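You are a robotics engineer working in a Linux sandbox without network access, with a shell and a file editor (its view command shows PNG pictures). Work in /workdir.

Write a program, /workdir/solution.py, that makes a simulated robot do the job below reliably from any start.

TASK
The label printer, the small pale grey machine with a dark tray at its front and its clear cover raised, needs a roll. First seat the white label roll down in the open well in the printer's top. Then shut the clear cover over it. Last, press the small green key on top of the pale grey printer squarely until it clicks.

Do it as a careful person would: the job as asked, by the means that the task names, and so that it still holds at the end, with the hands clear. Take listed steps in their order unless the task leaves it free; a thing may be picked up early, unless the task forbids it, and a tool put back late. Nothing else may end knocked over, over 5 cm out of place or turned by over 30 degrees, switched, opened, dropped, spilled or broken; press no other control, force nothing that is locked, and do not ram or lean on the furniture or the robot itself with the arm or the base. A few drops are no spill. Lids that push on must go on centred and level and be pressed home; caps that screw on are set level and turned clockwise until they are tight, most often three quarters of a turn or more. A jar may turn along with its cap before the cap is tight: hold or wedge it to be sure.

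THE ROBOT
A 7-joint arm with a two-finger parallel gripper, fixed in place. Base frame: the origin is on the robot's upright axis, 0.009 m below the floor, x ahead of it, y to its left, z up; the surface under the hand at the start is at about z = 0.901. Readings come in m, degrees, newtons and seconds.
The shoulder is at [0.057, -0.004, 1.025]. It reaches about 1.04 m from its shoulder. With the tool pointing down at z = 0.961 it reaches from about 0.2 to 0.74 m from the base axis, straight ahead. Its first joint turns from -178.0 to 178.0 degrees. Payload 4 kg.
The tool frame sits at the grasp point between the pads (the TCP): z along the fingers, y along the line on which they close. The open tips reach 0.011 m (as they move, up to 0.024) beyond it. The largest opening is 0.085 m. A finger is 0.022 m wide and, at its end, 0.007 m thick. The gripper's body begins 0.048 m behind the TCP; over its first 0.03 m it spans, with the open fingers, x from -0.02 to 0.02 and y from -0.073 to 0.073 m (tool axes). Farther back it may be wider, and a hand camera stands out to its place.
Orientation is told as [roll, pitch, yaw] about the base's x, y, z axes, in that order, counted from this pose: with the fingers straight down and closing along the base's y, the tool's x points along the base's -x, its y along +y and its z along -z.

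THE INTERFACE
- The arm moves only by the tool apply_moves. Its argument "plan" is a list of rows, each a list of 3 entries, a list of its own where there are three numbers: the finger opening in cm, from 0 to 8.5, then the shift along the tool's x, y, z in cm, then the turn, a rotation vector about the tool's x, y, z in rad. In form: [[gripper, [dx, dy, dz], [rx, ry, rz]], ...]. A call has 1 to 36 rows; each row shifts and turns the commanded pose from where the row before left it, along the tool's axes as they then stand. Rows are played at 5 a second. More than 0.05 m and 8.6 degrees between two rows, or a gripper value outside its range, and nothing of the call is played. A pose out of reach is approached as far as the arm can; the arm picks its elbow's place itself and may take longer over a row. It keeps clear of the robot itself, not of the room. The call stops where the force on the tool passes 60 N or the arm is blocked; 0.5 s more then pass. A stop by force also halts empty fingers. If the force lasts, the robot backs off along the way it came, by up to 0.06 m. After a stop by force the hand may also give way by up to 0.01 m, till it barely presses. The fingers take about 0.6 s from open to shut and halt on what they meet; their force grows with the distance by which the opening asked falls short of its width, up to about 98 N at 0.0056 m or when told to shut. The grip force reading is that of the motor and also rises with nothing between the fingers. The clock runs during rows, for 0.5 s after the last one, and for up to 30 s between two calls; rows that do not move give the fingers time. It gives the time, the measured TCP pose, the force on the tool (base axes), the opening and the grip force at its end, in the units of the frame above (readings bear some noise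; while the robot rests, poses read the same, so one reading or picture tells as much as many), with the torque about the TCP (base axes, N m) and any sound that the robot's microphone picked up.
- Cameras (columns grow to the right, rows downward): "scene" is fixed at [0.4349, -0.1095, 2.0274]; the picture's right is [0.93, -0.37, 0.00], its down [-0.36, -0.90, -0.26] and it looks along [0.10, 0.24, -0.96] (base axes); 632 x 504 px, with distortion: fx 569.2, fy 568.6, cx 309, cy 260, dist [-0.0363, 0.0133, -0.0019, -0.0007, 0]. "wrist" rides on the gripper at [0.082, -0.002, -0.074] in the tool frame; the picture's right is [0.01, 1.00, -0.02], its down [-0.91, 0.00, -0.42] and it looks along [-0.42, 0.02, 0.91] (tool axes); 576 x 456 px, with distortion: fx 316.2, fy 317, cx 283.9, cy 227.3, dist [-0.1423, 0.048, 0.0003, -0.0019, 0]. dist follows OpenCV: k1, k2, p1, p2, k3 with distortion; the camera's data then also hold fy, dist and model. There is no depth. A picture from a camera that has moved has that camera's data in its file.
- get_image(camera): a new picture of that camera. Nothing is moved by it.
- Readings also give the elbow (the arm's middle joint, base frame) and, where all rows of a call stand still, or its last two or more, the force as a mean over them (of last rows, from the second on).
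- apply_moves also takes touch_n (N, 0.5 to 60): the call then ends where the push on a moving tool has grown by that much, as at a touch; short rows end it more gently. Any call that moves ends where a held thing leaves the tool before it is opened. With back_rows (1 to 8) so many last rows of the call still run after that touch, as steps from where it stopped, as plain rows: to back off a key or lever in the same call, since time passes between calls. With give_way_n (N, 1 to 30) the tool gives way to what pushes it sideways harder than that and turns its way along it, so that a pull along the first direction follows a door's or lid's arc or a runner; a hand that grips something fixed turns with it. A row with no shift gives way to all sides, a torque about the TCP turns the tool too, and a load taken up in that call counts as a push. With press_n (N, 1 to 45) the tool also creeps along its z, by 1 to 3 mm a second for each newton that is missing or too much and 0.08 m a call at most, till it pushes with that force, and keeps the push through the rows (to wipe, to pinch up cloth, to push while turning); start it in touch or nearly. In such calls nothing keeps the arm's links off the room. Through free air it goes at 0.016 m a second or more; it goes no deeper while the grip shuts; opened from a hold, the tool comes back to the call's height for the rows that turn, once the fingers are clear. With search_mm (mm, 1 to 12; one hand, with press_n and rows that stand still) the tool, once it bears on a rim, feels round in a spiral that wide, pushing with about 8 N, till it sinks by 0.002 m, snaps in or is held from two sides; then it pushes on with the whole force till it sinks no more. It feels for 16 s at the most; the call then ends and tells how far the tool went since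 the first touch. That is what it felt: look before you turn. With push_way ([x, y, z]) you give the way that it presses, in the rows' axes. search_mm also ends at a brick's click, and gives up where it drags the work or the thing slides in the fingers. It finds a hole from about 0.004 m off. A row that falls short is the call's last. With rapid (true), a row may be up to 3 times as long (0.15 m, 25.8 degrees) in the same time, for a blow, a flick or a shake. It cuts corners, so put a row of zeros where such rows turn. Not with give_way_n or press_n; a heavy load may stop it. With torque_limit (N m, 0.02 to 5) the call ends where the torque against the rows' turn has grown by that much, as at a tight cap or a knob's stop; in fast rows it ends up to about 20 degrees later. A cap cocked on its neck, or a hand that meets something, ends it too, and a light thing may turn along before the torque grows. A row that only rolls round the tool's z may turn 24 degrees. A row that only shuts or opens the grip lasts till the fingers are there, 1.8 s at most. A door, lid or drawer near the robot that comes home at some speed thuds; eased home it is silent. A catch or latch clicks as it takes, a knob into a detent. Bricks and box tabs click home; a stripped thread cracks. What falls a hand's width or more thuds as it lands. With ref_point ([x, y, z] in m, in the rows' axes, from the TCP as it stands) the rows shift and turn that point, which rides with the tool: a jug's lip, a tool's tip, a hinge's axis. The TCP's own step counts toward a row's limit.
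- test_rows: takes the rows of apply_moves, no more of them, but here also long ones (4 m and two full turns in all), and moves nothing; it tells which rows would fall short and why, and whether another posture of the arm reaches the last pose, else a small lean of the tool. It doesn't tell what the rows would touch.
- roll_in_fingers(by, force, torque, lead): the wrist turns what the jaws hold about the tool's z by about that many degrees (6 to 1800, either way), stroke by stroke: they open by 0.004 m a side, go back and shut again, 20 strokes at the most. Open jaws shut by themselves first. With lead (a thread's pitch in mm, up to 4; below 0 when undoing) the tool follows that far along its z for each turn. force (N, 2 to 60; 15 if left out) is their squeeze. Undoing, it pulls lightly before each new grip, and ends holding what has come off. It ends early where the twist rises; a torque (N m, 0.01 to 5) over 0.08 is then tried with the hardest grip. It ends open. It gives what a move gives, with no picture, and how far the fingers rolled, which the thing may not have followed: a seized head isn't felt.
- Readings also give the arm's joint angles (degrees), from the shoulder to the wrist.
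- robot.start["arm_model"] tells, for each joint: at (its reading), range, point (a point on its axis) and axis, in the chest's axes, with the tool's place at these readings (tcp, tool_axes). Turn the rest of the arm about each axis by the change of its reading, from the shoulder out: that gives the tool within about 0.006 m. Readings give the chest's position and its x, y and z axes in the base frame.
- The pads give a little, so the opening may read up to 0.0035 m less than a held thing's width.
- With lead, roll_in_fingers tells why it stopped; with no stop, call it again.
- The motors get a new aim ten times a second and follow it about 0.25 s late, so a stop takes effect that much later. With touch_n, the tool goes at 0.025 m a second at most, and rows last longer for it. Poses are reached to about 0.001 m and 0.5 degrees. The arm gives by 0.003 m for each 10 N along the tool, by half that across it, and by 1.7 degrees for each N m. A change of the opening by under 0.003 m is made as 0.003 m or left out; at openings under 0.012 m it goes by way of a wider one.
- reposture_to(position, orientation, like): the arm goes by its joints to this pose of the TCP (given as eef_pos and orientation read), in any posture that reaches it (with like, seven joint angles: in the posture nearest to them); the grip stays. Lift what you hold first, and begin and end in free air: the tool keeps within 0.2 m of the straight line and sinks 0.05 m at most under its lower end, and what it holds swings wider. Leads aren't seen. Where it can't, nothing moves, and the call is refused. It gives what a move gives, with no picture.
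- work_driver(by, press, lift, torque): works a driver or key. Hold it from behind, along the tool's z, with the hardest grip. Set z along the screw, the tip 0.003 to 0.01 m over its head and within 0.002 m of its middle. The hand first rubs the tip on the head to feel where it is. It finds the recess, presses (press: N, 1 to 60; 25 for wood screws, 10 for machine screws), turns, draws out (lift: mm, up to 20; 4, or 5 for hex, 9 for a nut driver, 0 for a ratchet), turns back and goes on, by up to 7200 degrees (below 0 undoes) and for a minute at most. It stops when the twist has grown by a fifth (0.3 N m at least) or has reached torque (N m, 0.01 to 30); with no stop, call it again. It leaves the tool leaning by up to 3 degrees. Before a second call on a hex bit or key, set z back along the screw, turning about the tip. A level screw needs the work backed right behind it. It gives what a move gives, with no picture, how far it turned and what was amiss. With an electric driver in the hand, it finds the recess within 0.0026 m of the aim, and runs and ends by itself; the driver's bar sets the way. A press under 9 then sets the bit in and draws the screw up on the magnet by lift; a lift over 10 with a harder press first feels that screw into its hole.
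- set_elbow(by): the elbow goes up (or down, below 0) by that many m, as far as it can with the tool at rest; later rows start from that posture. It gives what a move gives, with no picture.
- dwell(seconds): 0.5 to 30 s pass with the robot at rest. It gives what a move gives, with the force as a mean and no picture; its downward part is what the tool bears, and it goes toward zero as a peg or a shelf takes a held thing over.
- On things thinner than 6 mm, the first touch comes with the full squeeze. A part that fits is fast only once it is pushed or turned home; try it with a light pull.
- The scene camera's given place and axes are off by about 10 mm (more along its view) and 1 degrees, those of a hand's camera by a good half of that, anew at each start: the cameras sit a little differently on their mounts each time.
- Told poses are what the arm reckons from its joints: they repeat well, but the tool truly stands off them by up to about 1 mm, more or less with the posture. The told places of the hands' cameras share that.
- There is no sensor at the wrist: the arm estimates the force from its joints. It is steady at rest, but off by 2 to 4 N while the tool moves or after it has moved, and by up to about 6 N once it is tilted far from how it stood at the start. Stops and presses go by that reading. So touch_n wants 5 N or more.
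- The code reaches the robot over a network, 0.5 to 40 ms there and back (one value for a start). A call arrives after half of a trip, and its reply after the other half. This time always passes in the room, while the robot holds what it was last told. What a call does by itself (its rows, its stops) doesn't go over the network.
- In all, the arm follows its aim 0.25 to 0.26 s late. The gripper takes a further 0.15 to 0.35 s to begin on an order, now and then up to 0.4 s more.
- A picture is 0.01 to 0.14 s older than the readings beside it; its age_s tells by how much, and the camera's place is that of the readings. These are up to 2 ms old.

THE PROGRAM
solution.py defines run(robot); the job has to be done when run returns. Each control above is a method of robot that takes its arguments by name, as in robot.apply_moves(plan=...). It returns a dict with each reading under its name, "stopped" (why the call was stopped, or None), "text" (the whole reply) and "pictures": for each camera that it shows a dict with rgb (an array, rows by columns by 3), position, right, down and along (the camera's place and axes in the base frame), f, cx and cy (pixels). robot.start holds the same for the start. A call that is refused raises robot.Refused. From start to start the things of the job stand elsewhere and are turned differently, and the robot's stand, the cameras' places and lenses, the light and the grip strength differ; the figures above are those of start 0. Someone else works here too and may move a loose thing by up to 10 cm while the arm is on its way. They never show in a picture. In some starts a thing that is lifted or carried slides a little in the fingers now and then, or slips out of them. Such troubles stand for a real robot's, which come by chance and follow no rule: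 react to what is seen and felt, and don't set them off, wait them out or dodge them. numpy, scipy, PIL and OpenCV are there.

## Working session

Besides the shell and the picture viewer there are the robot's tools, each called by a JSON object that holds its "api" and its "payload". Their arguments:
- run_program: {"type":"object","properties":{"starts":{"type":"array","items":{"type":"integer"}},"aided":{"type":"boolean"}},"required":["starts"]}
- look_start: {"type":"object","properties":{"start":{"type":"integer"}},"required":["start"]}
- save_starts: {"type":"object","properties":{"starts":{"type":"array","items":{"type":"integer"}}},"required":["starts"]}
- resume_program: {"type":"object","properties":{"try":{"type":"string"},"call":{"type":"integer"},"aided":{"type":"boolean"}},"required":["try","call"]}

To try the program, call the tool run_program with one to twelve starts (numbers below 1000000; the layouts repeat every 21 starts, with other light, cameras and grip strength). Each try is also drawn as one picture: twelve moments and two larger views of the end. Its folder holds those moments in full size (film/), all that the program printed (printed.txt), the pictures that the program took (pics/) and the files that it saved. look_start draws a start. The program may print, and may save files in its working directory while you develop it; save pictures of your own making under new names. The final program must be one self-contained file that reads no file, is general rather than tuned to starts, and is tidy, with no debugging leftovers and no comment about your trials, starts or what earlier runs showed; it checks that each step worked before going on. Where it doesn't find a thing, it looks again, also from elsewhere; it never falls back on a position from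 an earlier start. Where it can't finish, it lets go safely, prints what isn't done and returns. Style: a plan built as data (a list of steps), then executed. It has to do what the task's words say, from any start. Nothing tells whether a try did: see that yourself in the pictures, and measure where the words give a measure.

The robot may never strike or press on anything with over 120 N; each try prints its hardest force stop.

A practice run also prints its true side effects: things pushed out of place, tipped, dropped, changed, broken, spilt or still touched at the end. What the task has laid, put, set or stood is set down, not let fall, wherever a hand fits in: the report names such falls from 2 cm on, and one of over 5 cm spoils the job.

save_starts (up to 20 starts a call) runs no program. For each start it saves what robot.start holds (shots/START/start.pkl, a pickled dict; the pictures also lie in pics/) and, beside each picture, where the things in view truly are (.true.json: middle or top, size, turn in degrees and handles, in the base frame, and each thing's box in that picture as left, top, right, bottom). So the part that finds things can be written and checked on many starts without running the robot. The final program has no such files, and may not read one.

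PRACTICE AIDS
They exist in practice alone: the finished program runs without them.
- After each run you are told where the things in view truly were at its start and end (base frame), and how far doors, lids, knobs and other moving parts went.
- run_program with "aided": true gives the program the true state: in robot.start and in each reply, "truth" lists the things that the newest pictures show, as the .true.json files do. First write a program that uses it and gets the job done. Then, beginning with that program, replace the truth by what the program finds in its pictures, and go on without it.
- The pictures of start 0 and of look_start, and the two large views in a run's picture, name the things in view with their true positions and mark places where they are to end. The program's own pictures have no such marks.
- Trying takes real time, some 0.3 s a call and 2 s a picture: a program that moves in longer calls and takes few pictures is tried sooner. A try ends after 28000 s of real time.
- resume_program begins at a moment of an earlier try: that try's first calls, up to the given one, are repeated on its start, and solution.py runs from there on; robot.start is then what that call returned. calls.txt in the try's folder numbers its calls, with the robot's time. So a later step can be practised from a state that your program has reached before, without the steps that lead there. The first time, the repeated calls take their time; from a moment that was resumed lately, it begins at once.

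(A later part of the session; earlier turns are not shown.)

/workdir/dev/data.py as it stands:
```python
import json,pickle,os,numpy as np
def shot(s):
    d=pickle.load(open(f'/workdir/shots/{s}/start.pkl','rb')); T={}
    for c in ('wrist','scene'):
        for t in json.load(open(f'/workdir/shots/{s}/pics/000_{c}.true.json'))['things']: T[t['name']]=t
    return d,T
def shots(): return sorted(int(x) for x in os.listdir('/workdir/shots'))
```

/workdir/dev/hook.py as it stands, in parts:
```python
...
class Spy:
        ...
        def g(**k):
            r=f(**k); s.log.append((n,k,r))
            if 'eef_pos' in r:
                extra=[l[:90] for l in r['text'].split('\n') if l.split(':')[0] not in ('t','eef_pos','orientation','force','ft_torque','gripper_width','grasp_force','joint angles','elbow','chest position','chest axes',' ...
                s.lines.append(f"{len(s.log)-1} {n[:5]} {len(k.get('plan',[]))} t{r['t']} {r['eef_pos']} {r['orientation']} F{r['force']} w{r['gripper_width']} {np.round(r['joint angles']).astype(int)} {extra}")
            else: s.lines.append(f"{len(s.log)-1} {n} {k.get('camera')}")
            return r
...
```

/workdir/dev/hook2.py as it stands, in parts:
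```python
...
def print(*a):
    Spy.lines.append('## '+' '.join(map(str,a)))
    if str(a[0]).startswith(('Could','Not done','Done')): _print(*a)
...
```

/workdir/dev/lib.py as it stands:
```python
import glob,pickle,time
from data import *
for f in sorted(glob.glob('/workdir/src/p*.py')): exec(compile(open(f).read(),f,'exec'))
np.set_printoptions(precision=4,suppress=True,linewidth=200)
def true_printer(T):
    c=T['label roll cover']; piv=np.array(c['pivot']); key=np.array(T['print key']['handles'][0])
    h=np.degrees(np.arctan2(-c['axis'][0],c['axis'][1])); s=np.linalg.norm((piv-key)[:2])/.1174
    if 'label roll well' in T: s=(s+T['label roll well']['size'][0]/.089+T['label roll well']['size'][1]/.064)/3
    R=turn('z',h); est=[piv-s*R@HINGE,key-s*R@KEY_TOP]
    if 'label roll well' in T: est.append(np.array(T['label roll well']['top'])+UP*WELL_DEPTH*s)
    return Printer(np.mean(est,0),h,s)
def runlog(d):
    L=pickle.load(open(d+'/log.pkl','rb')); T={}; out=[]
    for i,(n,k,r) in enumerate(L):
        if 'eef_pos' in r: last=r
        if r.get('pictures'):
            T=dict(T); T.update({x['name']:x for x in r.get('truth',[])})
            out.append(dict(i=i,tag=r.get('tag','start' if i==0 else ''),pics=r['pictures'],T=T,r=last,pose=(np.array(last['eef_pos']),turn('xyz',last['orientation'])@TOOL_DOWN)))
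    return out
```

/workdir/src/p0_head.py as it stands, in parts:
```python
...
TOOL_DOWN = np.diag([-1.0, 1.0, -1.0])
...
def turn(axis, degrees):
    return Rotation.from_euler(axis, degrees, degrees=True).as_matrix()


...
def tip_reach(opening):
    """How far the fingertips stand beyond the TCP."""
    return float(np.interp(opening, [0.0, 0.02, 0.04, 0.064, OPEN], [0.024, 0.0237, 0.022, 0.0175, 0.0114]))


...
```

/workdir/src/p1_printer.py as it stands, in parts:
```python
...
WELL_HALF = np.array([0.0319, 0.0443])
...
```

View /tmp/m.png

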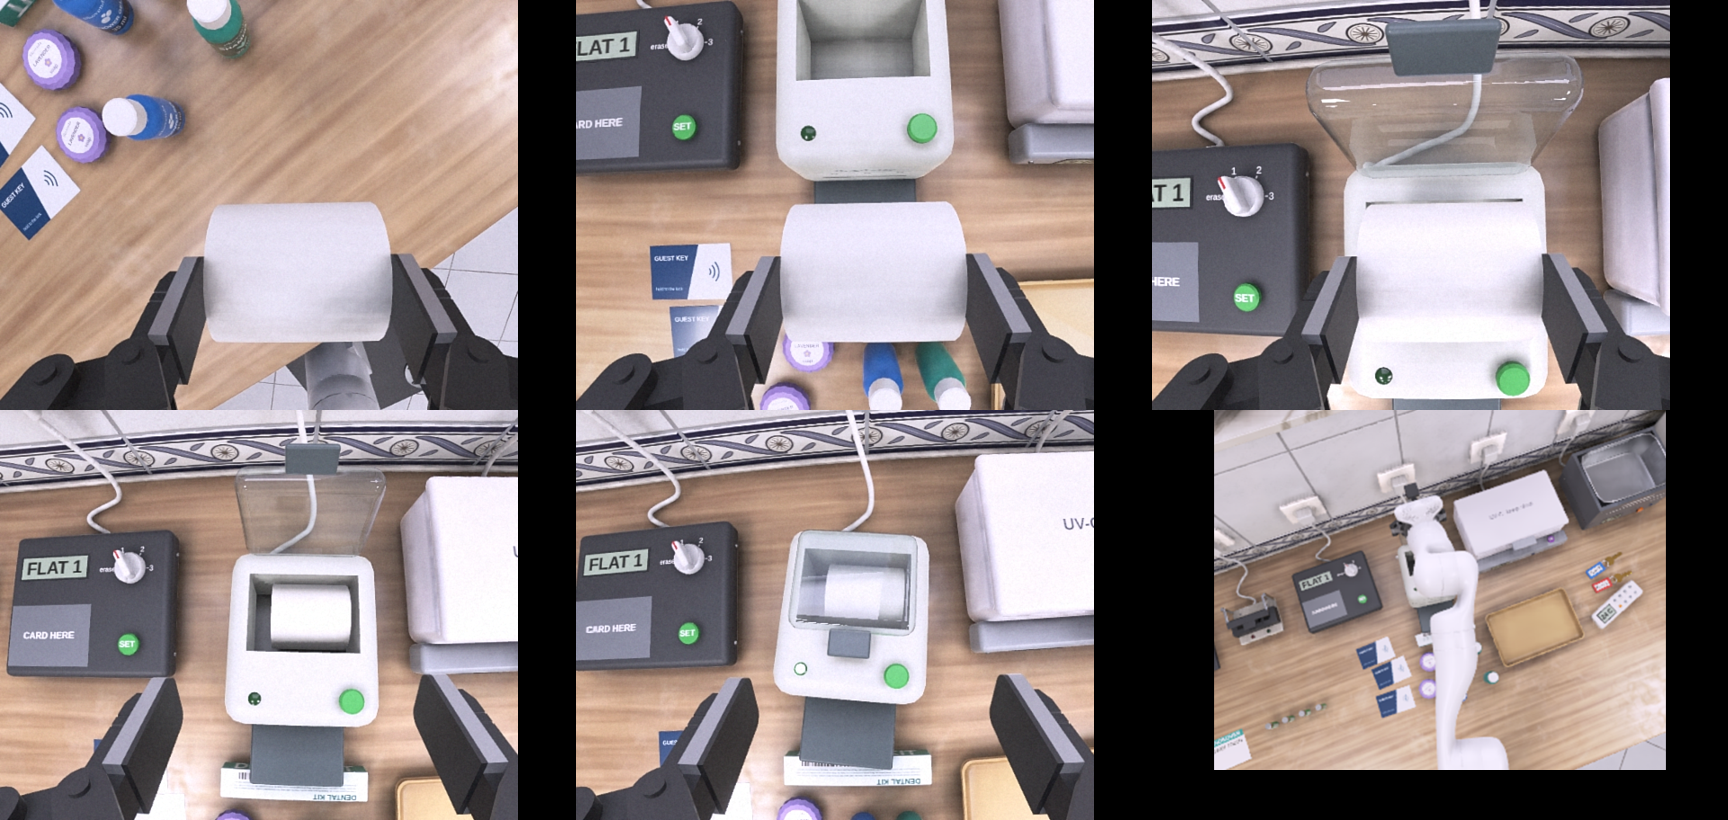

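{"api": "run_program", "payload": {"starts": [1017,20], "aided": true}}

```text
start 1017: the program ran to its end; ended at 137 s after 99 calls; force stops 0; side effects: none; picture: runs/015_start1017/film.png
truly, at the start (base frame, m): label roll middle [0.007, -0.334, 0.951], turned -7.0 degrees; label roll well top [0.043, -0.764, 0.967], turned -173.0 degrees; label roll cover middle [0.05, -0.826, 1.073], turned to 100.0 degrees (shut 0.0, open 100.0); print key middle [-0.002, -0.699, 1.032], slid to -0.0 (shut 0.0, open 0.003); guest shampoo bottle middle [-0.071, -0.429, 0.965], turned -162.0 degrees; guest shower gel bottle middle [0.015, -0.406, 0.965], turned -132.0 degrees; guest shampoo bottle middle [-0.05, -0.508, 0.965], turned -177.0 degrees; guest shower gel bottle middle [0.001, -0.503, 0.965], turned -172.0 degrees; wrapped lavender soap middle [0.089, -0.439, 0.93], turned -156.0 degrees; wrapped lavender soap middle [0.071, -0.507, 0.93], turned -172.0 degrees; guest tray middle [-0.221, -0.529, 0.933], turned -173.0 degrees; dental kit box middle [0.01, -0.577, 0.933], turned 5.0 degrees; door key card middle [0.18, -0.428, 0.922], turned -176.0 degrees; door key card middle [0.174, -0.503, 0.922], turned -170.0 degrees
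truly, at the end (base frame, m): label roll middle [0.051, -0.748, 0.998], turned 4.0 degrees; label roll cover middle [0.053, -0.748, 1.043], turned to -0.0 degrees (shut 0.0, open 100.0); print key middle [0.011, -0.679, 1.042], slid to -0.0 (shut 0.0, open 0.003); guest shower gel bottle middle [0.001, -0.503, 0.965], turned -172.0 degrees; guest shampoo bottle middle [-0.05, -0.508, 0.965], turned -177.0 degrees; dental kit box middle [0.011, -0.571, 0.933], turned 6.0 degrees; label printer middle [0.049, -0.69, 0.983], turned -176.0 degrees; wrapped lavender soap middle [0.071, -0.507, 0.93], turned -172.0 degrees; guest shower gel bottle middle [0.015, -0.406, 0.965], turned -132.0 degrees; guest shampoo bottle middle [-0.071, -0.429, 0.965], turned -162.0 degrees; wrapped lavender soap middle [0.089, -0.439, 0.93], turned -156.0 degrees; door key card middle [0.174, -0.503, 0.922], turned -170.0 degrees; card write key middle [0.203, -0.705, 0.963], slid to -0.0 (shut 0.0, open 0.003); door key card middle [0.204, -0.563, 0.922], turned -171.0 degrees; door key card middle [0.18, -0.428, 0.922], turned -176.0 degrees; flat number dial middle [0.216, -0.789, 0.968], turned to 60.0 degrees (shut 0.0, open 180.0)
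truly, parts that move: label roll cover turns from 0 (shut) to 100 (open) degrees: 100 at the start, -0 to 100 on the way, -0 at the end; print key slides from 0 (shut) to 3 (open) mm: -0 at the start, -0 to 3.2 on the way, -0 at the end; card write key slides from 0 (shut) to 3 (open) mm: -0 at the start, -0 to -0 on the way, -0 at the end; flat number dial turns from 0 (shut) to 180 (open) degrees: 60 at the start, 60 to 60 on the way, 60 at the end; uv box lid turns from 0 (shut) to 92 (open) degrees: -0 at the start, -0 to -0 on the way, -0 at the end
Could not pick up the roll: the roll is no longer where it was seen
Could not seat the roll in the well: the roll has slipped out of the fingers
Could not pick up the roll: the roll has slipped out of the fingers
Could not shut the cover: the fingers met something behind the cover
Done: the roll is seated, the cover is shut and the key has clicked.

start 20: the program ran to its end; ended at 96 s after 75 calls; force stops 0; side effects: none; picture: runs/015_start20/film.png
truly, at the start (base frame, m): label roll middle [0.359, 0.008, 0.842], turned 47.0 degrees; label roll well top [0.757, 0.033, 0.856], turned -85.0 degrees; label roll cover middle [0.809, 0.038, 0.951], turned to 95.7 degrees (shut 0.0, open 100.0); print key middle [0.697, -0.005, 0.915], slid to -0.0 (shut 0.0, open 0.003); wrapped lavender soap middle [0.467, 0.082, 0.841], turned -85.0 degrees; guest shower gel bottle middle [0.46, -0.014, 0.856], turned -75.0 degrees; guest shampoo bottle middle [0.417, -0.055, 0.856], turned -40.0 degrees; door key card middle [0.463, 0.163, 0.817], turned -87.0 degrees; wrapped lavender soap middle [0.529, 0.065, 0.841], turned -84.0 degrees; guest shower gel bottle middle [0.524, 0.003, 0.856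], turned -84.0 degrees; guest shampoo bottle middle [0.517, -0.054, 0.856], turned -95.0 degrees; door key card middle [0.532, 0.168, 0.817], turned -87.0 degrees; rechargeable cell middle [0.496, 0.324, 0.841], turned -85.0 degrees; door key card middle [0.594, 0.16, 0.817], turned -81.0 degrees; dental kit box middle [0.59, 0.009, 0.826], turned -87.0 degrees; rechargeable cell middle [0.493, 0.361, 0.841], turned -85.0 degrees
truly, at the end (base frame, m): label roll middle [0.753, 0.033, 0.882], turned 95.0 degrees; label roll well top [0.757, 0.033, 0.856], turned -85.0 degrees; label roll cover middle [0.757, 0.033, 0.922], turned to -0.0 degrees (shut 0.0, open 100.0); print key middle [0.697, -0.005, 0.915], slid to -0.0 (shut 0.0, open 0.003); guest shower gel bottle middle [0.524, 0.003, 0.856], turned -84.0 degrees; dental kit box middle [0.59, 0.009, 0.826], turned -87.0 degrees; wrapped lavender soap middle [0.529, 0.065, 0.841], turned -84.0 degrees; guest shampoo bottle middle [0.517, -0.054, 0.856], turned -95.0 degrees; label printer middle [0.711, 0.029, 0.864], turned -85.0 degrees; guest shower gel bottle middle [0.46, -0.014, 0.856], turned -75.0 degrees; wrapped lavender soap middle [0.467, 0.082, 0.841], turned -85.0 degrees; door key card middle [0.594, 0.16, 0.817], turned -81.0 degrees; card write key middle [0.708, 0.176, 0.853], slid to -0.0 (shut 0.0, open 0.003); guest shampoo bottle middle [0.417, -0.055, 0.856], turned -40.0 degrees; door key card middle [0.532, 0.168, 0.817], turned -87.0 degrees; door key card middle [0.463, 0.163, 0.817], turned -87.0 degrees
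truly, parts that move: label roll cover turns from 0 (shut) to 100 (open) degrees: 95.7 at the start, -0 to 95.7 on the way, -0 at the end; print key slides from 0 (shut) to 3 (open) mm: -0 at the start, -0 to 2.8 on the way, -0 at the end; card write key slides from 0 (shut) to 3 (open) mm: -0 at the start, -0 to -0 on the way, -0 at the end; flat number dial turns from 0 (shut) to 180 (open) degrees: 60 at the start, 60 to 60 on the way, 60 at the end; uv box lid turns from 0 (shut) to 92 (open) degrees: -0 at the start, -0 to -0 on the way, -0 at the end
Done: the roll is seated, the cover is shut and the key has clicked.
```

```bash
cd /workdir && sed -n '1,200p' runs/015_start1017/trace.txt | cut -c1-260 | sed -n '12,135p'
```

```text
12 get_image wrist
## printer [-1.8 -1.2  3.1 -0.2 -1.4] 5 6 3.2
13 apply 11 t17.2 [-0.0041, -0.3064, 1.165] [0.0, 14.9, 80.0] F[-0.6, -1.5, 1.1] w0.0851 [-90 -11  10  96   2  80  -1] []
14 get_image wrist
## roll [-1.3  1.6  4.7] [1.0] False
## crowd 0
15 apply 3 t19.2 [0.0044, -0.3382, 1.0835] [-0.1, 12.0, 83.2] F[0.6, 0.3, 2.2] w0.0851 [-88  -5  11 105   0  67   2] []
16 get_image wrist
## roll [-0.9  0.5  2.4] 0.99 [-0.     -0.0003  0.0006]
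17 apply 2 t20.4 [0.0044, -0.3381, 1.0836] [-0.1, 12.1, 83.1] F[0.5, 0.1, 2.6] w0.0771 [-88  -5  11 105   0  67   2] []
18 apply 10 t24.8 [0.0048, -0.3389, 0.9852] [-0.1, 12.0, 83.1] F[0.8, -0.5, 1.7] w0.0771 [-88   1  13 120  -1  48   4] []
19 get_image wrist
## roll [ 78.1 -63.9   2.2] 0.08 [ 0.0006 -0.0003  0.0011]
## Could not pick up the roll: the roll is no longer where it was seen
20 apply 6 t26.6 [0.0049, -0.3384, 1.1162] [-0.1, 12.1, 83.1] F[-0.4, 0.1, 1.2] w0.0771 [-85  -5  13 100   1  73   2] []
21 apply 2 t27.7 [0.005, -0.3384, 1.1161] [-0.1, 12.1, 83.1] F[-0.4, 0.3, 1.3] w0.0851 [-85  -5  13 100   1  73   2] []
22 apply 2 t28.6 [-0.0009, -0.313, 1.1661] [0.1, 15.1, 80.8] F[0.0, -0.7, 1.0] w0.0851 [-89 -11  10  96   2  80  -1] []
23 get_image wrist
## roll [0.8 0.3 4.6] [0.99] False
24 apply 3 t30.7 [-0.0723, -0.2482, 1.1658] [-0.2, 15.0, 64.2] F[0.7, 0.7, 1.2] w0.0851 [-96 -17  15 100   5  82  -5] []
25 get_image wrist
## roll [-0.1  1.2  4. ] [1.0] False
## crowd 0
26 apply 3 t32.7 [-0.0757, -0.2729, 1.0829] [0.3, 11.9, 53.8] F[1.1, -0.1, 1.7] w0.0851 [-97 -10  14 110   6  69 -17] []
27 get_image wrist
## roll [-0.4 -0.   2.6] 0.97 [-0.0001 -0.0003  0.0005]
28 apply 2 t34.0 [-0.0757, -0.2727, 1.0832] [0.2, 11.9, 53.8] F[1.4, -0.1, 2.0] w0.0771 [-97 -10  14 110   6  69 -17] []
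29 apply 11 t38.4 [-0.0757, -0.2745, 0.9866] [0.1, 12.3, 53.3] F[1.2, 0.0, 2.1] w0.0771 [-96  -5  16 124   6  49 -18] []
30 get_image wrist
## roll [-0.  -0.4  1. ] 1.0 [-0. -0. -0.]
31 apply 2 t39.8 [-0.0758, -0.2745, 0.9869] [0.1, 12.3, 53.3] F[1.4, 0.1, 1.9] w0.0659 [-96  -5  16 124   6  49 -18] []
## width 0.0005908875150827525
32 apply 6 t41.5 [-0.0755, -0.2745, 1.1159] [0.1, 12.2, 53.3] F[-0.9, 0.0, 1.6] w0.0659 [-97 -10  13 104   6  74 -18] []
33 get_image wrist
## held [-0.2 -0.1  1.4] 0.79 [ 0.     -0.0001 -0.0006]
34 apply 14 t42.5 [-0.0544, -0.3468, 1.1184] [-0.9, 15.6, 62.4] F[1.0, -0.2, 2.2] w0.0576 [-93  -5  12 100   4  70 -13] ['heard: thud', 'stopped in row 4: the held thing left the tool; the commanded pose is now the measured one']
## Could not seat the roll in the well: the roll has slipped out of the fingers
35 apply 2 t43.9 [-0.0544, -0.3468, 1.1183] [-0.9, 15.7, 62.4] F[0.8, 0.1, 2.7] w0.0851 [-93  -5  12 100   4  69 -13] []
36 apply 2 t44.8 [-0.0561, -0.3229, 1.1651] [-0.1, 14.9, 72.0] F[0.3, 0.0, 1.8] w0.0851 [-93  -8  15  93   2  79   0] []
37 get_image wrist
## roll [0.7 0.6 4.6] [1.0] False
## crowd 0
38 apply 3 t46.6 [-0.0731, -0.3147, 1.0837] [0.2, 12.1, 57.2] F[0.3, -0.4, 3.1] w0.0851 [-94  -5  15 105   5  68 -15] []
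39 get_image wrist
## roll [0.  0.6 2.4] 1.0 [-0.0005 -0.0003  0.0007]
40 apply 2 t48.0 [-0.0722, -0.3149, 1.084] [0.2, 12.1, 57.2] F[0.6, -1.1, 2.2] w0.0771 [-94  -5  15 105   5  68 -15] []
41 apply 11 t52.4 [-0.0723, -0.3154, 0.9873] [0.3, 12.1, 57.2] F[1.2, 1.1, 1.7] w0.0771 [-93   0  17 119   4  49 -14] []
42 get_image wrist
## roll [-0.1 -0.6  0.9] 0.94 [-0.0001 -0.0002  0.0002]
43 apply 2 t53.8 [-0.0728, -0.3148, 0.9873] [-0.2, 12.0, 57.1] F[1.2, -0.2, 1.4] w0.0659 [-94   0  18 119   3  49 -14] []
## width 0.0005908875150827525
44 apply 6 t55.1 [-0.0729, -0.3149, 1.0782] [-0.1, 12.1, 57.1] F[0.6, -0.2, 0.4] w0.0576 [-92  -5  18 106   4  67 -15] ['stopped in row 5: the held thing left the tool; the commanded pose is now the measured one']
## Could not pick up the roll: the roll has slipped out of the fingers
45 apply 2 t56.0 [-0.0727, -0.3146, 1.1166] [-0.1, 12.1, 57.1] F[0.5, -1.4, 1.3] w0.0576 [-91  -6  18 100   5  74 -15] []
46 apply 2 t57.4 [-0.0728, -0.3146, 1.1166] [-0.1, 12.1, 57.1] F[0.3, -1.2, 1.1] w0.0851 [-91  -6  18 100   5  74 -15] []
47 apply 2 t58.3 [-0.0729, -0.2896, 1.166] [-0.3, 15.0, 67.2] F[0.4, 0.7, 2.3] w0.0851 [-90 -12  20  96   5  80  -4] []
48 get_image wrist
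## roll [0.5 1.6 3.3] [1.0] False
## crowd 0
49 apply 3 t60.2 [-0.0898, -0.3395, 1.0822] [-0.1, 11.7, 57.1] F[0.3, -0.3, 2.6] w0.0851 [-90   0  22 102   2  67 -11] []
50 get_image wrist
## roll [0.1 0.8 1.8] 1.0 [-0.0004 -0.0006  0.0012]
51 apply 2 t61.5 [-0.0896, -0.3396, 1.0827] [-0.1, 11.7, 57.1] F[0.6, 0.3, 2.0] w0.0771 [-90  -1  22 102   2  68 -11] []
52 apply 11 t65.9 [-0.0903, -0.341, 0.9854] [0.0, 11.7, 57.1] F[0.7, 0.5, 3.4] w0.0771 [-91   5  24 115   0  49  -9] []
53 get_image wrist
## roll [-0.1  0.1  0.8] 0.99 [-0.0001 -0.0003  0.0002]
54 apply 2 t67.3 [-0.0901, -0.341, 0.9859] [0.1, 12.3, 57.2] F[0.5, -0.3, 4.1] w0.0659 [-90   4  23 116   0  48 -10] []
## width 0.0005908875150827525
55 apply 6 t69.0 [-0.0894, -0.3414, 1.1156] [0.2, 12.3, 57.2] F[0.4, -0.2, 0.1] w0.0659 [-87  -2  24  96   3  73 -12] []
56 get_image wrist
## held [-0.1 -0.1  0.8] 0.75 [-0.0003 -0.     -0.0007]
57 apply 12 t72.0 [0.0235, -0.6089, 1.1278] [0.2, 30.0, 96.6] F[0.7, -0.1, 0.2] w0.0659 [-90  20  11  74 -14  57  20] []
58 get_image wrist
## held [-0.7  0.6  2.1] 0.79 [ 0.0003 -0.0019 -0.0051]
## printer [-2.8  0.2  3.1 -0.2 -1.4]
59 apply 8 t74.2 [0.0405, -0.7559, 1.112] [0.1, 30.0, 97.0] F[0.4, -0.2, 0.3] w0.0659 [-90  44  12  36 -16  71  15] []
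60 get_image wrist
## held [-1.1 -0.3  1.8] 0.61 [-0.0004  0.0001  0.0005]
61 apply 21 t79.0 [0.0417, -0.757, 1.0386] [0.2, 30.3, 97.0] F[0.8, 0.4, 7.0] w0.0659 [-89  44  11  51 -16  57  18] []
## release 0.001013690997509184
62 apply 1 t79.7 [0.0417, -0.757, 1.0386] [0.2, 30.3, 97.1] F[0.7, 0.6, 6.2] w0.0659 [-89  44  11  51 -16  57  18] []
63 apply 2 t85.8 [0.0416, -0.7571, 1.0384] [0.2, 30.5, 97.1] F[-0.4, 0.7, 1.6] w0.068 [-89  43  11  52 -16  56  18] []
64 apply 3 t86.9 [0.0381, -0.7367, 1.0822] [0.0, 30.0, 96.6] F[0.7, -1.6, -5.8] w0.068 [-89  40  12  50 -16  62  17] []
65 apply 2 t88.9 [0.0385, -0.7366, 1.0833] [0.0, 30.1, 96.6] F[0.4, -1.0, 2.1] w0.0847 [-89  40  12  50 -16  62  17] []
66 apply 4 t90.4 [0.0246, -0.6894, 1.1804] [-0.1, 35.1, 96.6] F[0.2, -1.5, 0.4] w0.0847 [-91  29  11  54 -16  64  18] []
67 get_image wrist
## printer [ -1.2   2.4 -13.6   0.3  -1.3] [1.  0.6]
68 apply 2 t92.4 [0.0247, -0.6893, 1.1807] [-0.1, 35.1, 96.6] F[0.0, -1.5, 0.0] w0.0 [-91  29  11  54 -16  64  18] []
69 apply 6 t94.2 [0.0578, -0.8256, 1.1623] [0.1, 43.8, 95.0] F[-0.3, -0.7, 0.3] w0.0 [-89  47  13  30 -18  61  11] []
70 apply 7 t96.2 [0.0581, -0.8246, 1.1488] [0.1, 44.4, 95.0] F[0.3, -1.2, 4.1] w0.0 [-88  45  12  36 -18  56  13] ['stopped in row 7: the force on the tool changed by as much as was asked; the commanded pos']
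## Could not shut the cover: the fingers met something behind the cover
71 apply 2 t98.4 [0.0581, -0.8249, 1.1484] [-0.2, 43.9, 94.7] F[-0.7, -1.0, 2.3] w0.0847 [-88  46  12  35 -18  57  12] []
72 apply 2 t100.3 [0.0581, -0.8248, 1.1486] [-0.2, 43.9, 94.7] F[-0.7, -1.1, 2.3] w0.0 [-88  46  12  35 -18  57  12] []
73 apply 8 t102.4 [0.0565, -0.8258, 1.1651] [0.3, 43.6, 95.0] F[-0.5, -0.4, 3.1] w0.0 [-89  47  13  28 -18  62  11] []
74 apply 7 t104.3 [0.0571, -0.8238, 1.1363] [0.3, 43.5, 95.1] F[0.1, -1.0, 1.1] w0.0 [-88  45  12  37 -18  55  13] []
75 apply 21 t111.6 [0.0452, -0.6878, 1.0859] [0.1, 37.4, 95.3] F[0.6, -1.3, 2.0] w0.0 [-87  28  11  75 -17  42  20] []
76 apply 1 t112.3 [0.0447, -0.6879, 1.0831] [0.1, 37.4, 95.3] F[0.5, -1.4, 2.1] w0.0 [-87  28  11  75 -17  42  20] []
77 apply 1 t113.2 [0.0445, -0.688, 1.0811] [0.1, 37.5, 95.3] F[0.2, -2.7, 4.0] w0.0 [-87  28  11  76 -17  41  20] []
78 apply 1 t113.9 [0.0445, -0.6877, 1.0806] [0.1, 37.7, 95.4] F[0.7, -1.9, 6.9] w0.0 [-87  28  11  76 -17  41  20] []
79 apply 1 t114.6 [0.0443, -0.6876, 1.0801] [0.1, 37.8, 95.3] F[0.5, -0.7, 9.1] w0.0 [-88  28  11  76 -18  40  20] []
80 apply 1 t115.3 [0.0444, -0.6875, 1.0796] [0.2, 38.0, 95.4] F[-0.3, -0.6, 11.9] w0.0 [-87  27  10  77 -18  40  20] []
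81 apply 1 t116.0 [0.0441, -0.6873, 1.0792] [0.1, 38.3, 95.3] F[1.0, -0.1, 14.7] w0.0 [-88  27  10  77 -18  39  21] []
82 apply 1 t116.7 [0.0443, -0.687, 1.0762] [0.1, 38.2, 95.3] F[1.7, 0.8, 13.4] w0.0 [-88  27  10  78 -18  39  21] ['heard: click']
## press [ 1.1  2.1 11.4] [ 0.0013 -0.0014  0.0091] 1
83 apply 2 t117.6 [0.0454, -0.6879, 1.0849] [0.1, 37.3, 95.3] F[0.8, -0.9, 0.7] w0.0 [-87  28  11  75 -17  42  20] []
84 apply 2 t118.5 [0.0447, -0.6884, 1.1257] [0.1, 37.4, 95.3] F[-0.6, -1.6, 1.8] w0.0 [-87  27  12  69 -16  49  18] []
85 apply 2 t120.2 [0.0448, -0.6884, 1.1258] [0.1, 37.4, 95.3] F[-0.6, -1.6, 2.1] w0.0851 [-87  27  12  69 -16  49  18] []
86 apply 2 t121.2 [0.0346, -0.6702, 1.1779] [0.1, 34.8, 95.0] F[1.0, -1.3, 0.2] w0.0851 [-87  26  14  60 -15  62  16] []
87 get_image wrist
## printer [ -1.4   4.1 -13.5   0.9  -1.1] 6.0
88 apply 2 t123.0 [0.0353, -0.6701, 1.1786] [0.0, 34.8, 94.8] F[-0.1, -1.2, 0.3] w0.0 [-87  26  14  59 -15  62  16] []
89 apply 16 t126.7 [0.0094, -0.674, 1.0751] [9.1, 0.2, -175.1] F[0.3, 0.2, 2.4] w0.0 [-95  51   2  22  -3  98 100] []
90 apply 1 t127.5 [0.0094, -0.6746, 1.067] [9.1, 0.2, -175.1] F[0.4, 0.3, 3.5] w0.0 [-95  50   2  25  -3  96 100] ['heard: click']
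91 apply 1 t128.2 [0.0094, -0.6744, 1.0664] [9.2, 0.2, -175.1] F[0.5, 0.1, 4.3] w0.0 [-95  50   2  26  -3  95 100] []
92 apply 1 t128.9 [0.0093, -0.6744, 1.0659] [9.3, 0.2, -175.1] F[0.4, 0.2, 6.9] w0.0 [-95  50   2  26  -3  95 100] []
93 apply 1 t129.7 [0.0093, -0.6742, 1.0656] [9.4, 0.2, -175.2] F[0.4, -0.2, 8.7] w0.0 [-95  50   2  27  -3  94 100] []
94 apply 1 t130.4 [0.0092, -0.674, 1.0655] [9.6, 0.2, -175.2] F[0.5, 0.2, 10.5] w0.0 [-95  49   2  27  -3  94 100] []
95 apply 1 t131.1 [0.0091, -0.6741, 1.0653] [9.7, 0.2, -175.2] F[0.4, 0.3, 13.2] w0.0 [-95  49   2  28  -3  94 100] []
## press [0.  0.  9.7] [ 0.0004 -0.0002  0.0014] 1
96 apply 1 t131.8 [0.0094, -0.6742, 1.0666] [9.1, 0.3, -175.2] F[-0.1, -1.0, 3.0] w0.0 [-95  50   2  25  -3  96 100] []
97 apply 3 t132.9 [0.0082, -0.6545, 1.1078] [9.0, -0.2, -175.2] F[1.0, -1.6, 1.6] w0.0 [-95  48   2  22  -3 101 100] []
98 apply 7 t134.8 [0.0379, -0.5721, 1.1657] [14.5, 14.1, 141.7] F[0.3, -1.1, 1.0] w0.0 [-89  22   8  61  -7  78  56] []
99 apply 2 t136.5 [0.0377, -0.5722, 1.1657] [14.5, 14.0, 141.7] F[0.6, -1.4, 0.8] w0.0851 [-89  22   8  61  -7  78  56] []
## Done: the roll is seated, the cover is shut and the key has clicked.
```

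```bash
cd /workdir && cat > dev/t12.py <<'E'
from lib import *
import sys
for e in runlog(sys.argv[1]):
    T=e['T']; g=lambda n:(T[n]['centre'],T[n].get('yaw'),T[n].get('tilt')) if n in T else None
    print(e['i'],'printer',g('label printer'),'key',g('print key')[0],'box',g('dental kit box'),'roll',g('label roll'))
E
python3 dev/t12.py runs/015_start1017
```

```text
0 printer None key [-0.002, -0.699, 1.032] box ([0.01, -0.577, 0.933], 5.0, 180) roll ([0.007, -0.334, 0.951], -7.0, 0)
2 printer ([0.037, -0.713, 0.975], -173.0, 0) key [-0.002, -0.699, 1.032] box ([0.01, -0.577, 0.933], 5.0, 180) roll ([0.007, -0.334, 0.951], -7.0, 0)
4 printer ([0.037, -0.713, 0.975], -173.0, 0) key [-0.002, -0.699, 1.032] box ([0.01, -0.577, 0.933], 5.0, 180) roll ([0.007, -0.334, 0.951], -7.0, 0)
6 printer ([0.037, -0.713, 0.975], -173.0, 0) key [-0.002, -0.699, 1.032] box ([0.01, -0.577, 0.933], 5.0, 180) roll ([0.007, -0.334, 0.951], -7.0, 0)
8 printer ([0.037, -0.713, 0.975], -173.0, 0) key [-0.002, -0.699, 1.032] box ([0.01, -0.577, 0.933], 5.0, 180) roll ([0.007, -0.334, 0.951], -7.0, 0)
10 printer ([0.037, -0.713, 0.975], -173.0, 0) key [-0.002, -0.699, 1.032] box ([0.01, -0.577, 0.933], 5.0, 180) roll ([0.007, -0.334, 0.951], -7.0, 0)
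12 printer ([0.037, -0.713, 0.975], -173.0, 0) key [-0.002, -0.699, 1.032] box ([0.01, -0.577, 0.933], 5.0, 180) roll ([0.007, -0.334, 0.951], -7.0, 0)
14 printer ([0.037, -0.713, 0.975], -173.0, 0) key [-0.002, -0.699, 1.032] box ([0.01, -0.577, 0.933], 5.0, 180) roll ([0.007, -0.334, 0.951], -7.0, 0)
16 printer ([0.037, -0.713, 0.975], -173.0, 0) key [-0.002, -0.699, 1.032] box ([0.01, -0.577, 0.933], 5.0, 180) roll ([0.007, -0.334, 0.951], -7.0, 0)
19 printer ([0.037, -0.713, 0.975], -173.0, 0) key [-0.002, -0.699, 1.032] box ([0.01, -0.577, 0.933], 5.0, 180) roll ([-0.072, -0.27, 0.952], -36.0, 173)
23 printer ([0.037, -0.713, 0.975], -173.0, 0) key [-0.002, -0.699, 1.032] box ([0.01, -0.577, 0.933], 5.0, 180) roll ([-0.072, -0.27, 0.952], -36.0, 173)
25 printer ([0.037, -0.713, 0.975], -173.0, 0) key [-0.002, -0.699, 1.032] box ([0.01, -0.577, 0.933], 5.0, 180) roll ([-0.072, -0.27, 0.952], -36.0, 173)
27 printer ([0.037, -0.713, 0.975], -173.0, 0) key [-0.002, -0.699, 1.032] box ([0.01, -0.577, 0.933], 5.0, 180) roll ([-0.072, -0.27, 0.952], -36.0, 173)
30 printer ([0.037, -0.713, 0.975], -173.0, 0) key [-0.002, -0.699, 1.032] box ([0.01, -0.577, 0.933], 5.0, 180) roll ([-0.072, -0.27, 0.952], -36.0, 173)
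33 printer ([0.037, -0.713, 0.975], -173.0, 0) key [-0.002, -0.699, 1.032] box ([0.01, -0.577, 0.933], 5.0, 180) roll ([-0.072, -0.27, 1.08], -37.0, 173)
37 printer ([0.037, -0.713, 0.975], -173.0, 0) key [-0.002, -0.699, 1.032] box ([0.01, -0.577, 0.933], 5.0, 180) roll ([-0.07, -0.311, 0.952], -33.0, 151)
39 printer ([0.037, -0.713, 0.975], -173.0, 0) key [-0.002, -0.699, 1.032] box ([0.01, -0.577, 0.933], 5.0, 180) roll ([-0.07, -0.311, 0.952], -33.0, 151)
42 printer ([0.037, -0.713, 0.975], -173.0, 0) key [-0.002, -0.699, 1.032] box ([0.01, -0.577, 0.933], 5.0, 180) roll ([-0.07, -0.311, 0.952], -33.0, 151)
48 printer ([0.037, -0.713, 0.975], -173.0, 0) key [-0.002, -0.699, 1.032] box ([0.01, -0.577, 0.933], 5.0, 180) roll ([-0.087, -0.337, 0.952], -33.0, 91)
50 printer ([0.037, -0.713, 0.975], -173.0, 0) key [-0.002, -0.699, 1.032] box ([0.01, -0.577, 0.933], 5.0, 180) roll ([-0.087, -0.337, 0.952], -33.0, 91)
53 printer ([0.037, -0.713, 0.975], -173.0, 0) key [-0.002, -0.699, 1.032] box ([0.01, -0.577, 0.933], 5.0, 180) roll ([-0.087, -0.337, 0.952], -33.0, 91)
56 printer ([0.037, -0.713, 0.975], -173.0, 0) key [-0.002, -0.699, 1.032] box ([0.01, -0.577, 0.933], 5.0, 180) roll ([-0.087, -0.337, 1.081], -33.0, 91)
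58 printer ([0.037, -0.713, 0.975], -173.0, 0) key [-0.002, -0.699, 1.032] box ([0.01, -0.577, 0.933], 5.0, 180) roll ([0.025, -0.617, 1.087], 7.0, 112)
60 printer ([0.037, -0.713, 0.975], -173.0, 0) key [-0.002, -0.699, 1.032] box ([0.01, -0.577, 0.933], 5.0, 180) roll ([0.042, -0.763, 1.072], 7.0, 112)
67 printer ([0.047, -0.69, 0.983], -175.0, 5) key [0.009, -0.68, 1.042] box ([0.01, -0.575, 0.933], 5.0, 180) roll ([0.05, -0.747, 0.999], 5.0, 94)
87 printer ([0.049, -0.69, 0.983], -176.0, 5) key [0.011, -0.68, 1.042] box ([0.011, -0.571, 0.933], 6.0, 180) roll ([0.051, -0.748, 0.998], 4.0, 85)
```

```bash
cd /workdir && cat > dev/t13.py <<'E'
from lib import *
import sys
rows=[]
for d in sorted(sum([glob.glob('runs/'+a+'*') for a in sys.argv[1:]],[])):
    try: T=open(d+'/trace.txt').read().split('\n'); L=pickle.load(open(d+'/log.pkl','rb'))
    except: continue
    E=runlog(d)
    for j,l in enumerate(T):
        if l.startswith('## release'):
            i=int(T[j-1].split()[0]); e=[e for e in E if e['i']<i][-1]; P=true_printer(e['T']); r=L[i][2]
            pos,ax=np.array(r['eef_pos']),turn('xyz',r['orientation'])@TOOL_DOWN; w=r['gripper_width']
            loc=lambda p:turn('z',-P.heading)@(p-P.rim)*1e3
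            tip=loc(pos+ax@[0,0,tip_reach(w)])
            e2=[x for x in E if x['i']>i][0]; mv=np.array(e2['T']['print key']['centre'])-e['T']['print key']['centre']
            s=f"{d[5:]:14s} s{P.scale:.3f} gap{(WELL_HALF[1]*P.scale-w/2)*1e3:.1f} roll{e['T']['label roll']['size'][0]} w{w} tip{tip.round(1)} stop{int(bool(r['stopped']))} Fz{r['force'][2]:5.1f} fall{float(l.split()[2])*1e3:5.1f} |"
            for k in range(i+1,e2['i']-1): q=L[k][2]; s+=f" [{q['t']-L[k-1][2]['t']:.1f}s {1e3*(q['gripper_width']-w):.1f} {q['force'][2]:.0f}N]"
            rows.append((P.scale,s+f" moved{(mv*1e3).round(0)}"))
for _,s in sorted(rows): print(s)
E
python3 dev/t13.py 008 009 012 013 015
```

```text
008_start6     s0.895 gap10.8 roll0.057 w0.0577 tip[ 1.5 -1.5 -1. ] stop1 Fz -1.5 fall  8.7 | [0.7s 0.0 -3N] [1.3s 4.9 -2N] [1.2s 4.9 -1N] [1.3s 27.4 0N] moved[0. 1. 0.]
009_start48    s0.895 gap10.9 roll0.057 w0.0575 tip[ 0.6 -1.  -0.2] stop1 Fz  1.9 fall  3.0 | [0.7s 0.0 1N] [1.1s 4.9 2N] [1.3s 4.9 2N] [1.3s 27.8 2N] moved[0. 0. 0.]
012_start48    s0.895 gap10.9 roll0.057 w0.0575 tip[ 4.4 -0.5 -0.2] stop1 Fz  2.1 fall 12.0 | [0.7s 0.0 0N] [1.4s 5.3 1N] [1.1s 5.3 1N] [1.5s 27.8 2N] moved[0. 0. 0.]
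013_start54    s0.896 gap11.0 roll0.057 w0.0573 tip[ 0.4 -0.5 -1.6] stop1 Fz  1.3 fall  8.9 | [0.7s 0.0 0N] [2.4s 5.9 1N] [1.1s 5.9 0N] [1.6s 27.7 1N] moved[0. 0. 0.]
009_start47    s0.902 gap11.1 roll0.058 w0.0577 tip[ 2.2 -0.3 -0.8] stop1 Fz  4.4 fall  8.3 | [0.7s 0.0 2N] [1.3s 4.9 3N] [1.3s 4.9 3N] [1.3s 27.0 2N] moved[0. 0. 0.]
012_start47    s0.902 gap11.1 roll0.058 w0.0577 tip[ 2.6  1.1 -0.7] stop1 Fz  2.7 fall 10.4 | [0.7s 0.0 1N] [1.3s 5.6 1N] [1.3s 5.6 3N] [1.3s 27.4 3N] moved[1. 1. 0.]
009_start45    s0.907 gap11.2 roll0.058 w0.058 tip[ 4.4 -0.4 -1.4] stop1 Fz -2.1 fall 12.0 | [0.8s 0.0 -3N] [1.3s 5.6 -3N] [1.1s 5.6 -2N] [1.3s 27.2 -2N] moved[0. 0. 0.]
013_start24    s0.907 gap11.2 roll0.058 w0.058 tip[ 3.4  0.3 -1.8] stop1 Fz  2.9 fall 12.4 | [0.7s 0.0 2N] [1.3s 5.6 1N] [1.3s 5.6 1N] [1.3s 27.3 1N] moved[0. 0. 0.]
012_start45    s0.909 gap11.3 roll0.058 w0.058 tip[ 3.3 -0.  -1.4] stop1 Fz -1.6 fall 12.9 | [0.7s 0.0 -2N] [1.1s 5.6 -1N] [1.1s 5.6 -2N] [1.3s 27.2 -2N] moved[0. 0. 0.]
015_start20    s0.916 gap11.4 roll0.059 w0.0584 tip[ 3.9 -0.3 -1.5] stop1 Fz -1.6 fall 10.2 | [0.7s 0.0 -3N] [1.3s 5.2 -2N] [1.1s 5.2 -2N] [1.3s 26.8 -2N] moved[0. 0. 0.]
013_start58    s0.921 gap11.2 roll0.059 w0.0592 tip[ 3.6 -0.  -1.5] stop1 Fz  1.9 fall 11.5 | [0.7s 0.0 0N] [1.3s 5.6 1N] [1.1s 5.2 1N] [1.3s 25.9 1N] moved[0. 0. 0.]
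013_start56    s0.922 gap11.3 roll0.059 w0.0591 tip[ 3.  -0.3 -0.6] stop1 Fz  2.0 fall 12.7 | [0.9s 0.0 0N] [1.6s 5.3 1N] [1.2s 5.3 0N] [1.3s 26.0 1N] moved[0. 0. 0.]
008_start19    s0.922 gap11.3 roll0.059 w0.0592 tip[ 4.   0.2 -1. ] stop1 Fz  1.2 fall 11.1 | [0.7s 0.0 -0N] [2.1s 6.0 -0N] [1.3s 6.0 2N] [1.3s 25.9 2N] moved[0. 0. 0.]
013_start61    s0.922 gap11.1 roll0.059 w0.0596 tip[ 2.9  0.2 -0.9] stop1 Fz  0.2 fall 10.8 | [0.9s 0.0 -1N] [1.3s 5.2 -0N] [1.3s 5.2 -0N] [1.5s 25.7 -1N] moved[0. 0. 0.]
009_start43    s0.924 gap11.3 roll0.059 w0.0592 tip[3.9 0.6 0.2] stop1 Fz  0.6 fall 10.9 | [0.7s 0.0 1N] [1.4s 4.8 1N] [1.1s 4.8 3N] [1.3s 25.5 3N] moved[1. 0. 0.]
012_start43    s0.924 gap11.3 roll0.059 w0.0592 tip[4.4 1.2 0.3] stop1 Fz  1.7 fall 10.8 | [0.8s 0.0 1N] [1.1s 4.8 2N] [1.1s 4.8 0N] [1.3s 25.5 -0N] moved[0. 0. 0.]
013_start22    s0.924 gap11.3 roll0.059 w0.0592 tip[ 2.8  0.9 -0.2] stop1 Fz -0.2 fall  9.3 | [0.7s 0.0 -2N] [1.3s 5.2 -1N] [1.3s 5.2 -1N] [1.3s 26.0 -1N] moved[0. 0. 0.]
013_start57    s0.933 gap11.4 roll0.06 w0.0598 tip[ 1.2  0.2 -2.2] stop1 Fz  1.2 fall 12.5 | [0.7s 0.0 0N] [1.3s 5.5 1N] [1.1s 5.5 0N] [1.7s 25.5 -0N] moved[0. 0. 0.]
009_start44    s0.934 gap11.4 roll0.06 w0.06 tip[ 3.3 -1.1 -1.6] stop1 Fz  1.1 fall  6.0 | [0.7s 0.0 -0N] [1.3s 5.5 0N] [1.1s 5.5 0N] [1.3s 25.3 0N] moved[0. 0. 0.]
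013_start23    s0.934 gap11.5 roll0.06 w0.0598 tip[ 3.   1.  -0.6] stop1 Fz  2.1 fall  6.5 | [0.7s 0.0 0N] [1.3s 5.5 1N] [1.3s 5.5 1N] [1.3s 25.5 1N] moved[0. 0. 0.]
009_start52    s0.934 gap11.5 roll0.06 w0.0597 tip[-1.  -0.6 -1.9] stop1 Fz  1.1 fall  4.1 | [0.7s 0.0 -0N] [1.1s 5.1 -0N] [1.2s 5.1 -1N] [1.3s 25.5 0N] moved[1. 0. 0.]
013_start55    s0.935 gap11.3 roll0.06 w0.0602 tip[ 0.9 -0.3 -0.6] stop1 Fz  1.0 fall  5.2 | [0.7s 0.0 1N] [1.1s 5.4 0N] [1.2s 5.4 1N] [1.3s 24.9 1N] moved[0. 0. 0.]
009_start50    s0.999 gap12.1 roll0.064 w0.0642 tip[ 5.1 -0.7 -3. ] stop1 Fz -0.3 fall  7.6 | [1.5s 0.0 -1N] [1.3s 5.3 0N] [1.1s 5.3 -2N] [1.3s 20.9 -2N] moved[0. 0. 0.]
013_start60    s1.000 gap12.5 roll0.064 w0.0637 tip[-1.6  1.5  0.3] stop0 Fz  4.5 fall -1.0 | [0.7s 0.0 4N] [1.1s 5.5 -1N] [1.1s 5.5 0N] [1.5s 21.4 -1N] moved[0. 0. 0.]
009_start42    s1.001 gap12.2 roll0.064 w0.0643 tip[ 3.1  0.7 -3.4] stop1 Fz -1.7 fall 10.6 | [0.7s 0.0 -3N] [1.3s 5.8 -1N] [1.1s 5.3 -2N] [1.3s 20.9 -2N] moved[0. 0. 0.]
012_start42    s1.001 gap12.2 roll0.064 w0.0643 tip[ 3.6  0.9 -3.3] stop1 Fz -1.1 fall  8.4 | [0.7s 0.0 -2N] [1.1s 5.3 -0N] [1.1s 5.3 -2N] [1.3s 20.9 -2N] moved[0. 0. 0.]
013_start21    s1.001 gap12.1 roll0.064 w0.0644 tip[ 0.4 -0.2 -3. ] stop1 Fz  3.7 fall  8.4 | [0.7s 0.0 2N] [1.4s 5.1 3N] [1.2s 5.1 2N] [1.3s 20.8 2N] moved[0. 0. 0.]
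009_start53    s1.003 gap12.3 roll0.064 w0.0644 tip[ 4.4  0.1 -3. ] stop1 Fz -1.0 fall  8.6 | [0.7s 0.0 -1N] [1.1s 5.6 0N] [1.2s 5.6 -3N] [1.3s 20.4 -2N] moved[0. 0. 0.]
009_start49    s1.011 gap12.6 roll0.065 w0.0644 tip[ 1.7 -0.3 -3.3] stop1 Fz  0.3 fall  5.7 | [0.7s 0.0 -1N] [1.8s 5.6 1N] [1.9s 5.6 0N] [1.1s 20.4 0N] moved[0. 0. 0.]
008_start25    s1.014 gap12.3 roll0.065 w0.0652 tip[ 2.6 -0.3 -2.8] stop1 Fz  1.5 fall  9.4 | [0.7s 0.0 0N] [1.3s 5.2 2N] [1.1s 5.2 -0N] [1.3s 20.1 0N] moved[0. 0. 0.]
009_start46    s1.014 gap12.3 roll0.065 w0.0653 tip[ 4.3  1.1 -1.8] stop1 Fz -1.8 fall 10.0 | [0.8s 0.0 -3N] [1.2s 5.2 -2N] [1.1s 5.4 -3N] [1.3s 20.0 -3N] moved[0. 0. 0.]
008_start9     s1.031 gap12.6 roll0.066 w0.0661 tip[ 4.  -0.3 -4.3] stop1 Fz  0.7 fall 10.2 | [0.8s 0.0 -1N] [1.3s 5.3 1N] [1.2s 5.3 -1N] [1.3s 19.0 -1N] moved[0. 0. 0.]
009_start51    s1.031 gap12.7 roll0.066 w0.0659 tip[ 2.9 -1.5 -4.3] stop1 Fz  2.1 fall  9.7 | [0.7s 0.0 1N] [1.3s 5.7 2N] [1.2s 5.7 0N] [1.3s 19.4 0N] moved[0. 0. 0.]
015_start1017  s1.031 gap12.7 roll0.066 w0.0659 tip[ 1.1 -0.6 -3.9] stop0 Fz  7.0 fall  1.0 | [0.7s 0.0 6N] [6.1s 2.1 2N] [1.1s 2.1 -6N] [2.0s 18.8 2N] moved[11. 19. 10.]
013_start59    s1.045 gap12.9 roll0.067 w0.0668 tip[ 2.1 -1.1 -4.2] stop1 Fz  1.7 fall  5.8 | [0.9s 0.0 0N] [1.3s 5.2 2N] [1.2s 5.2 1N] [1.4s 18.4 1N] moved[0. 0. 0.]
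```

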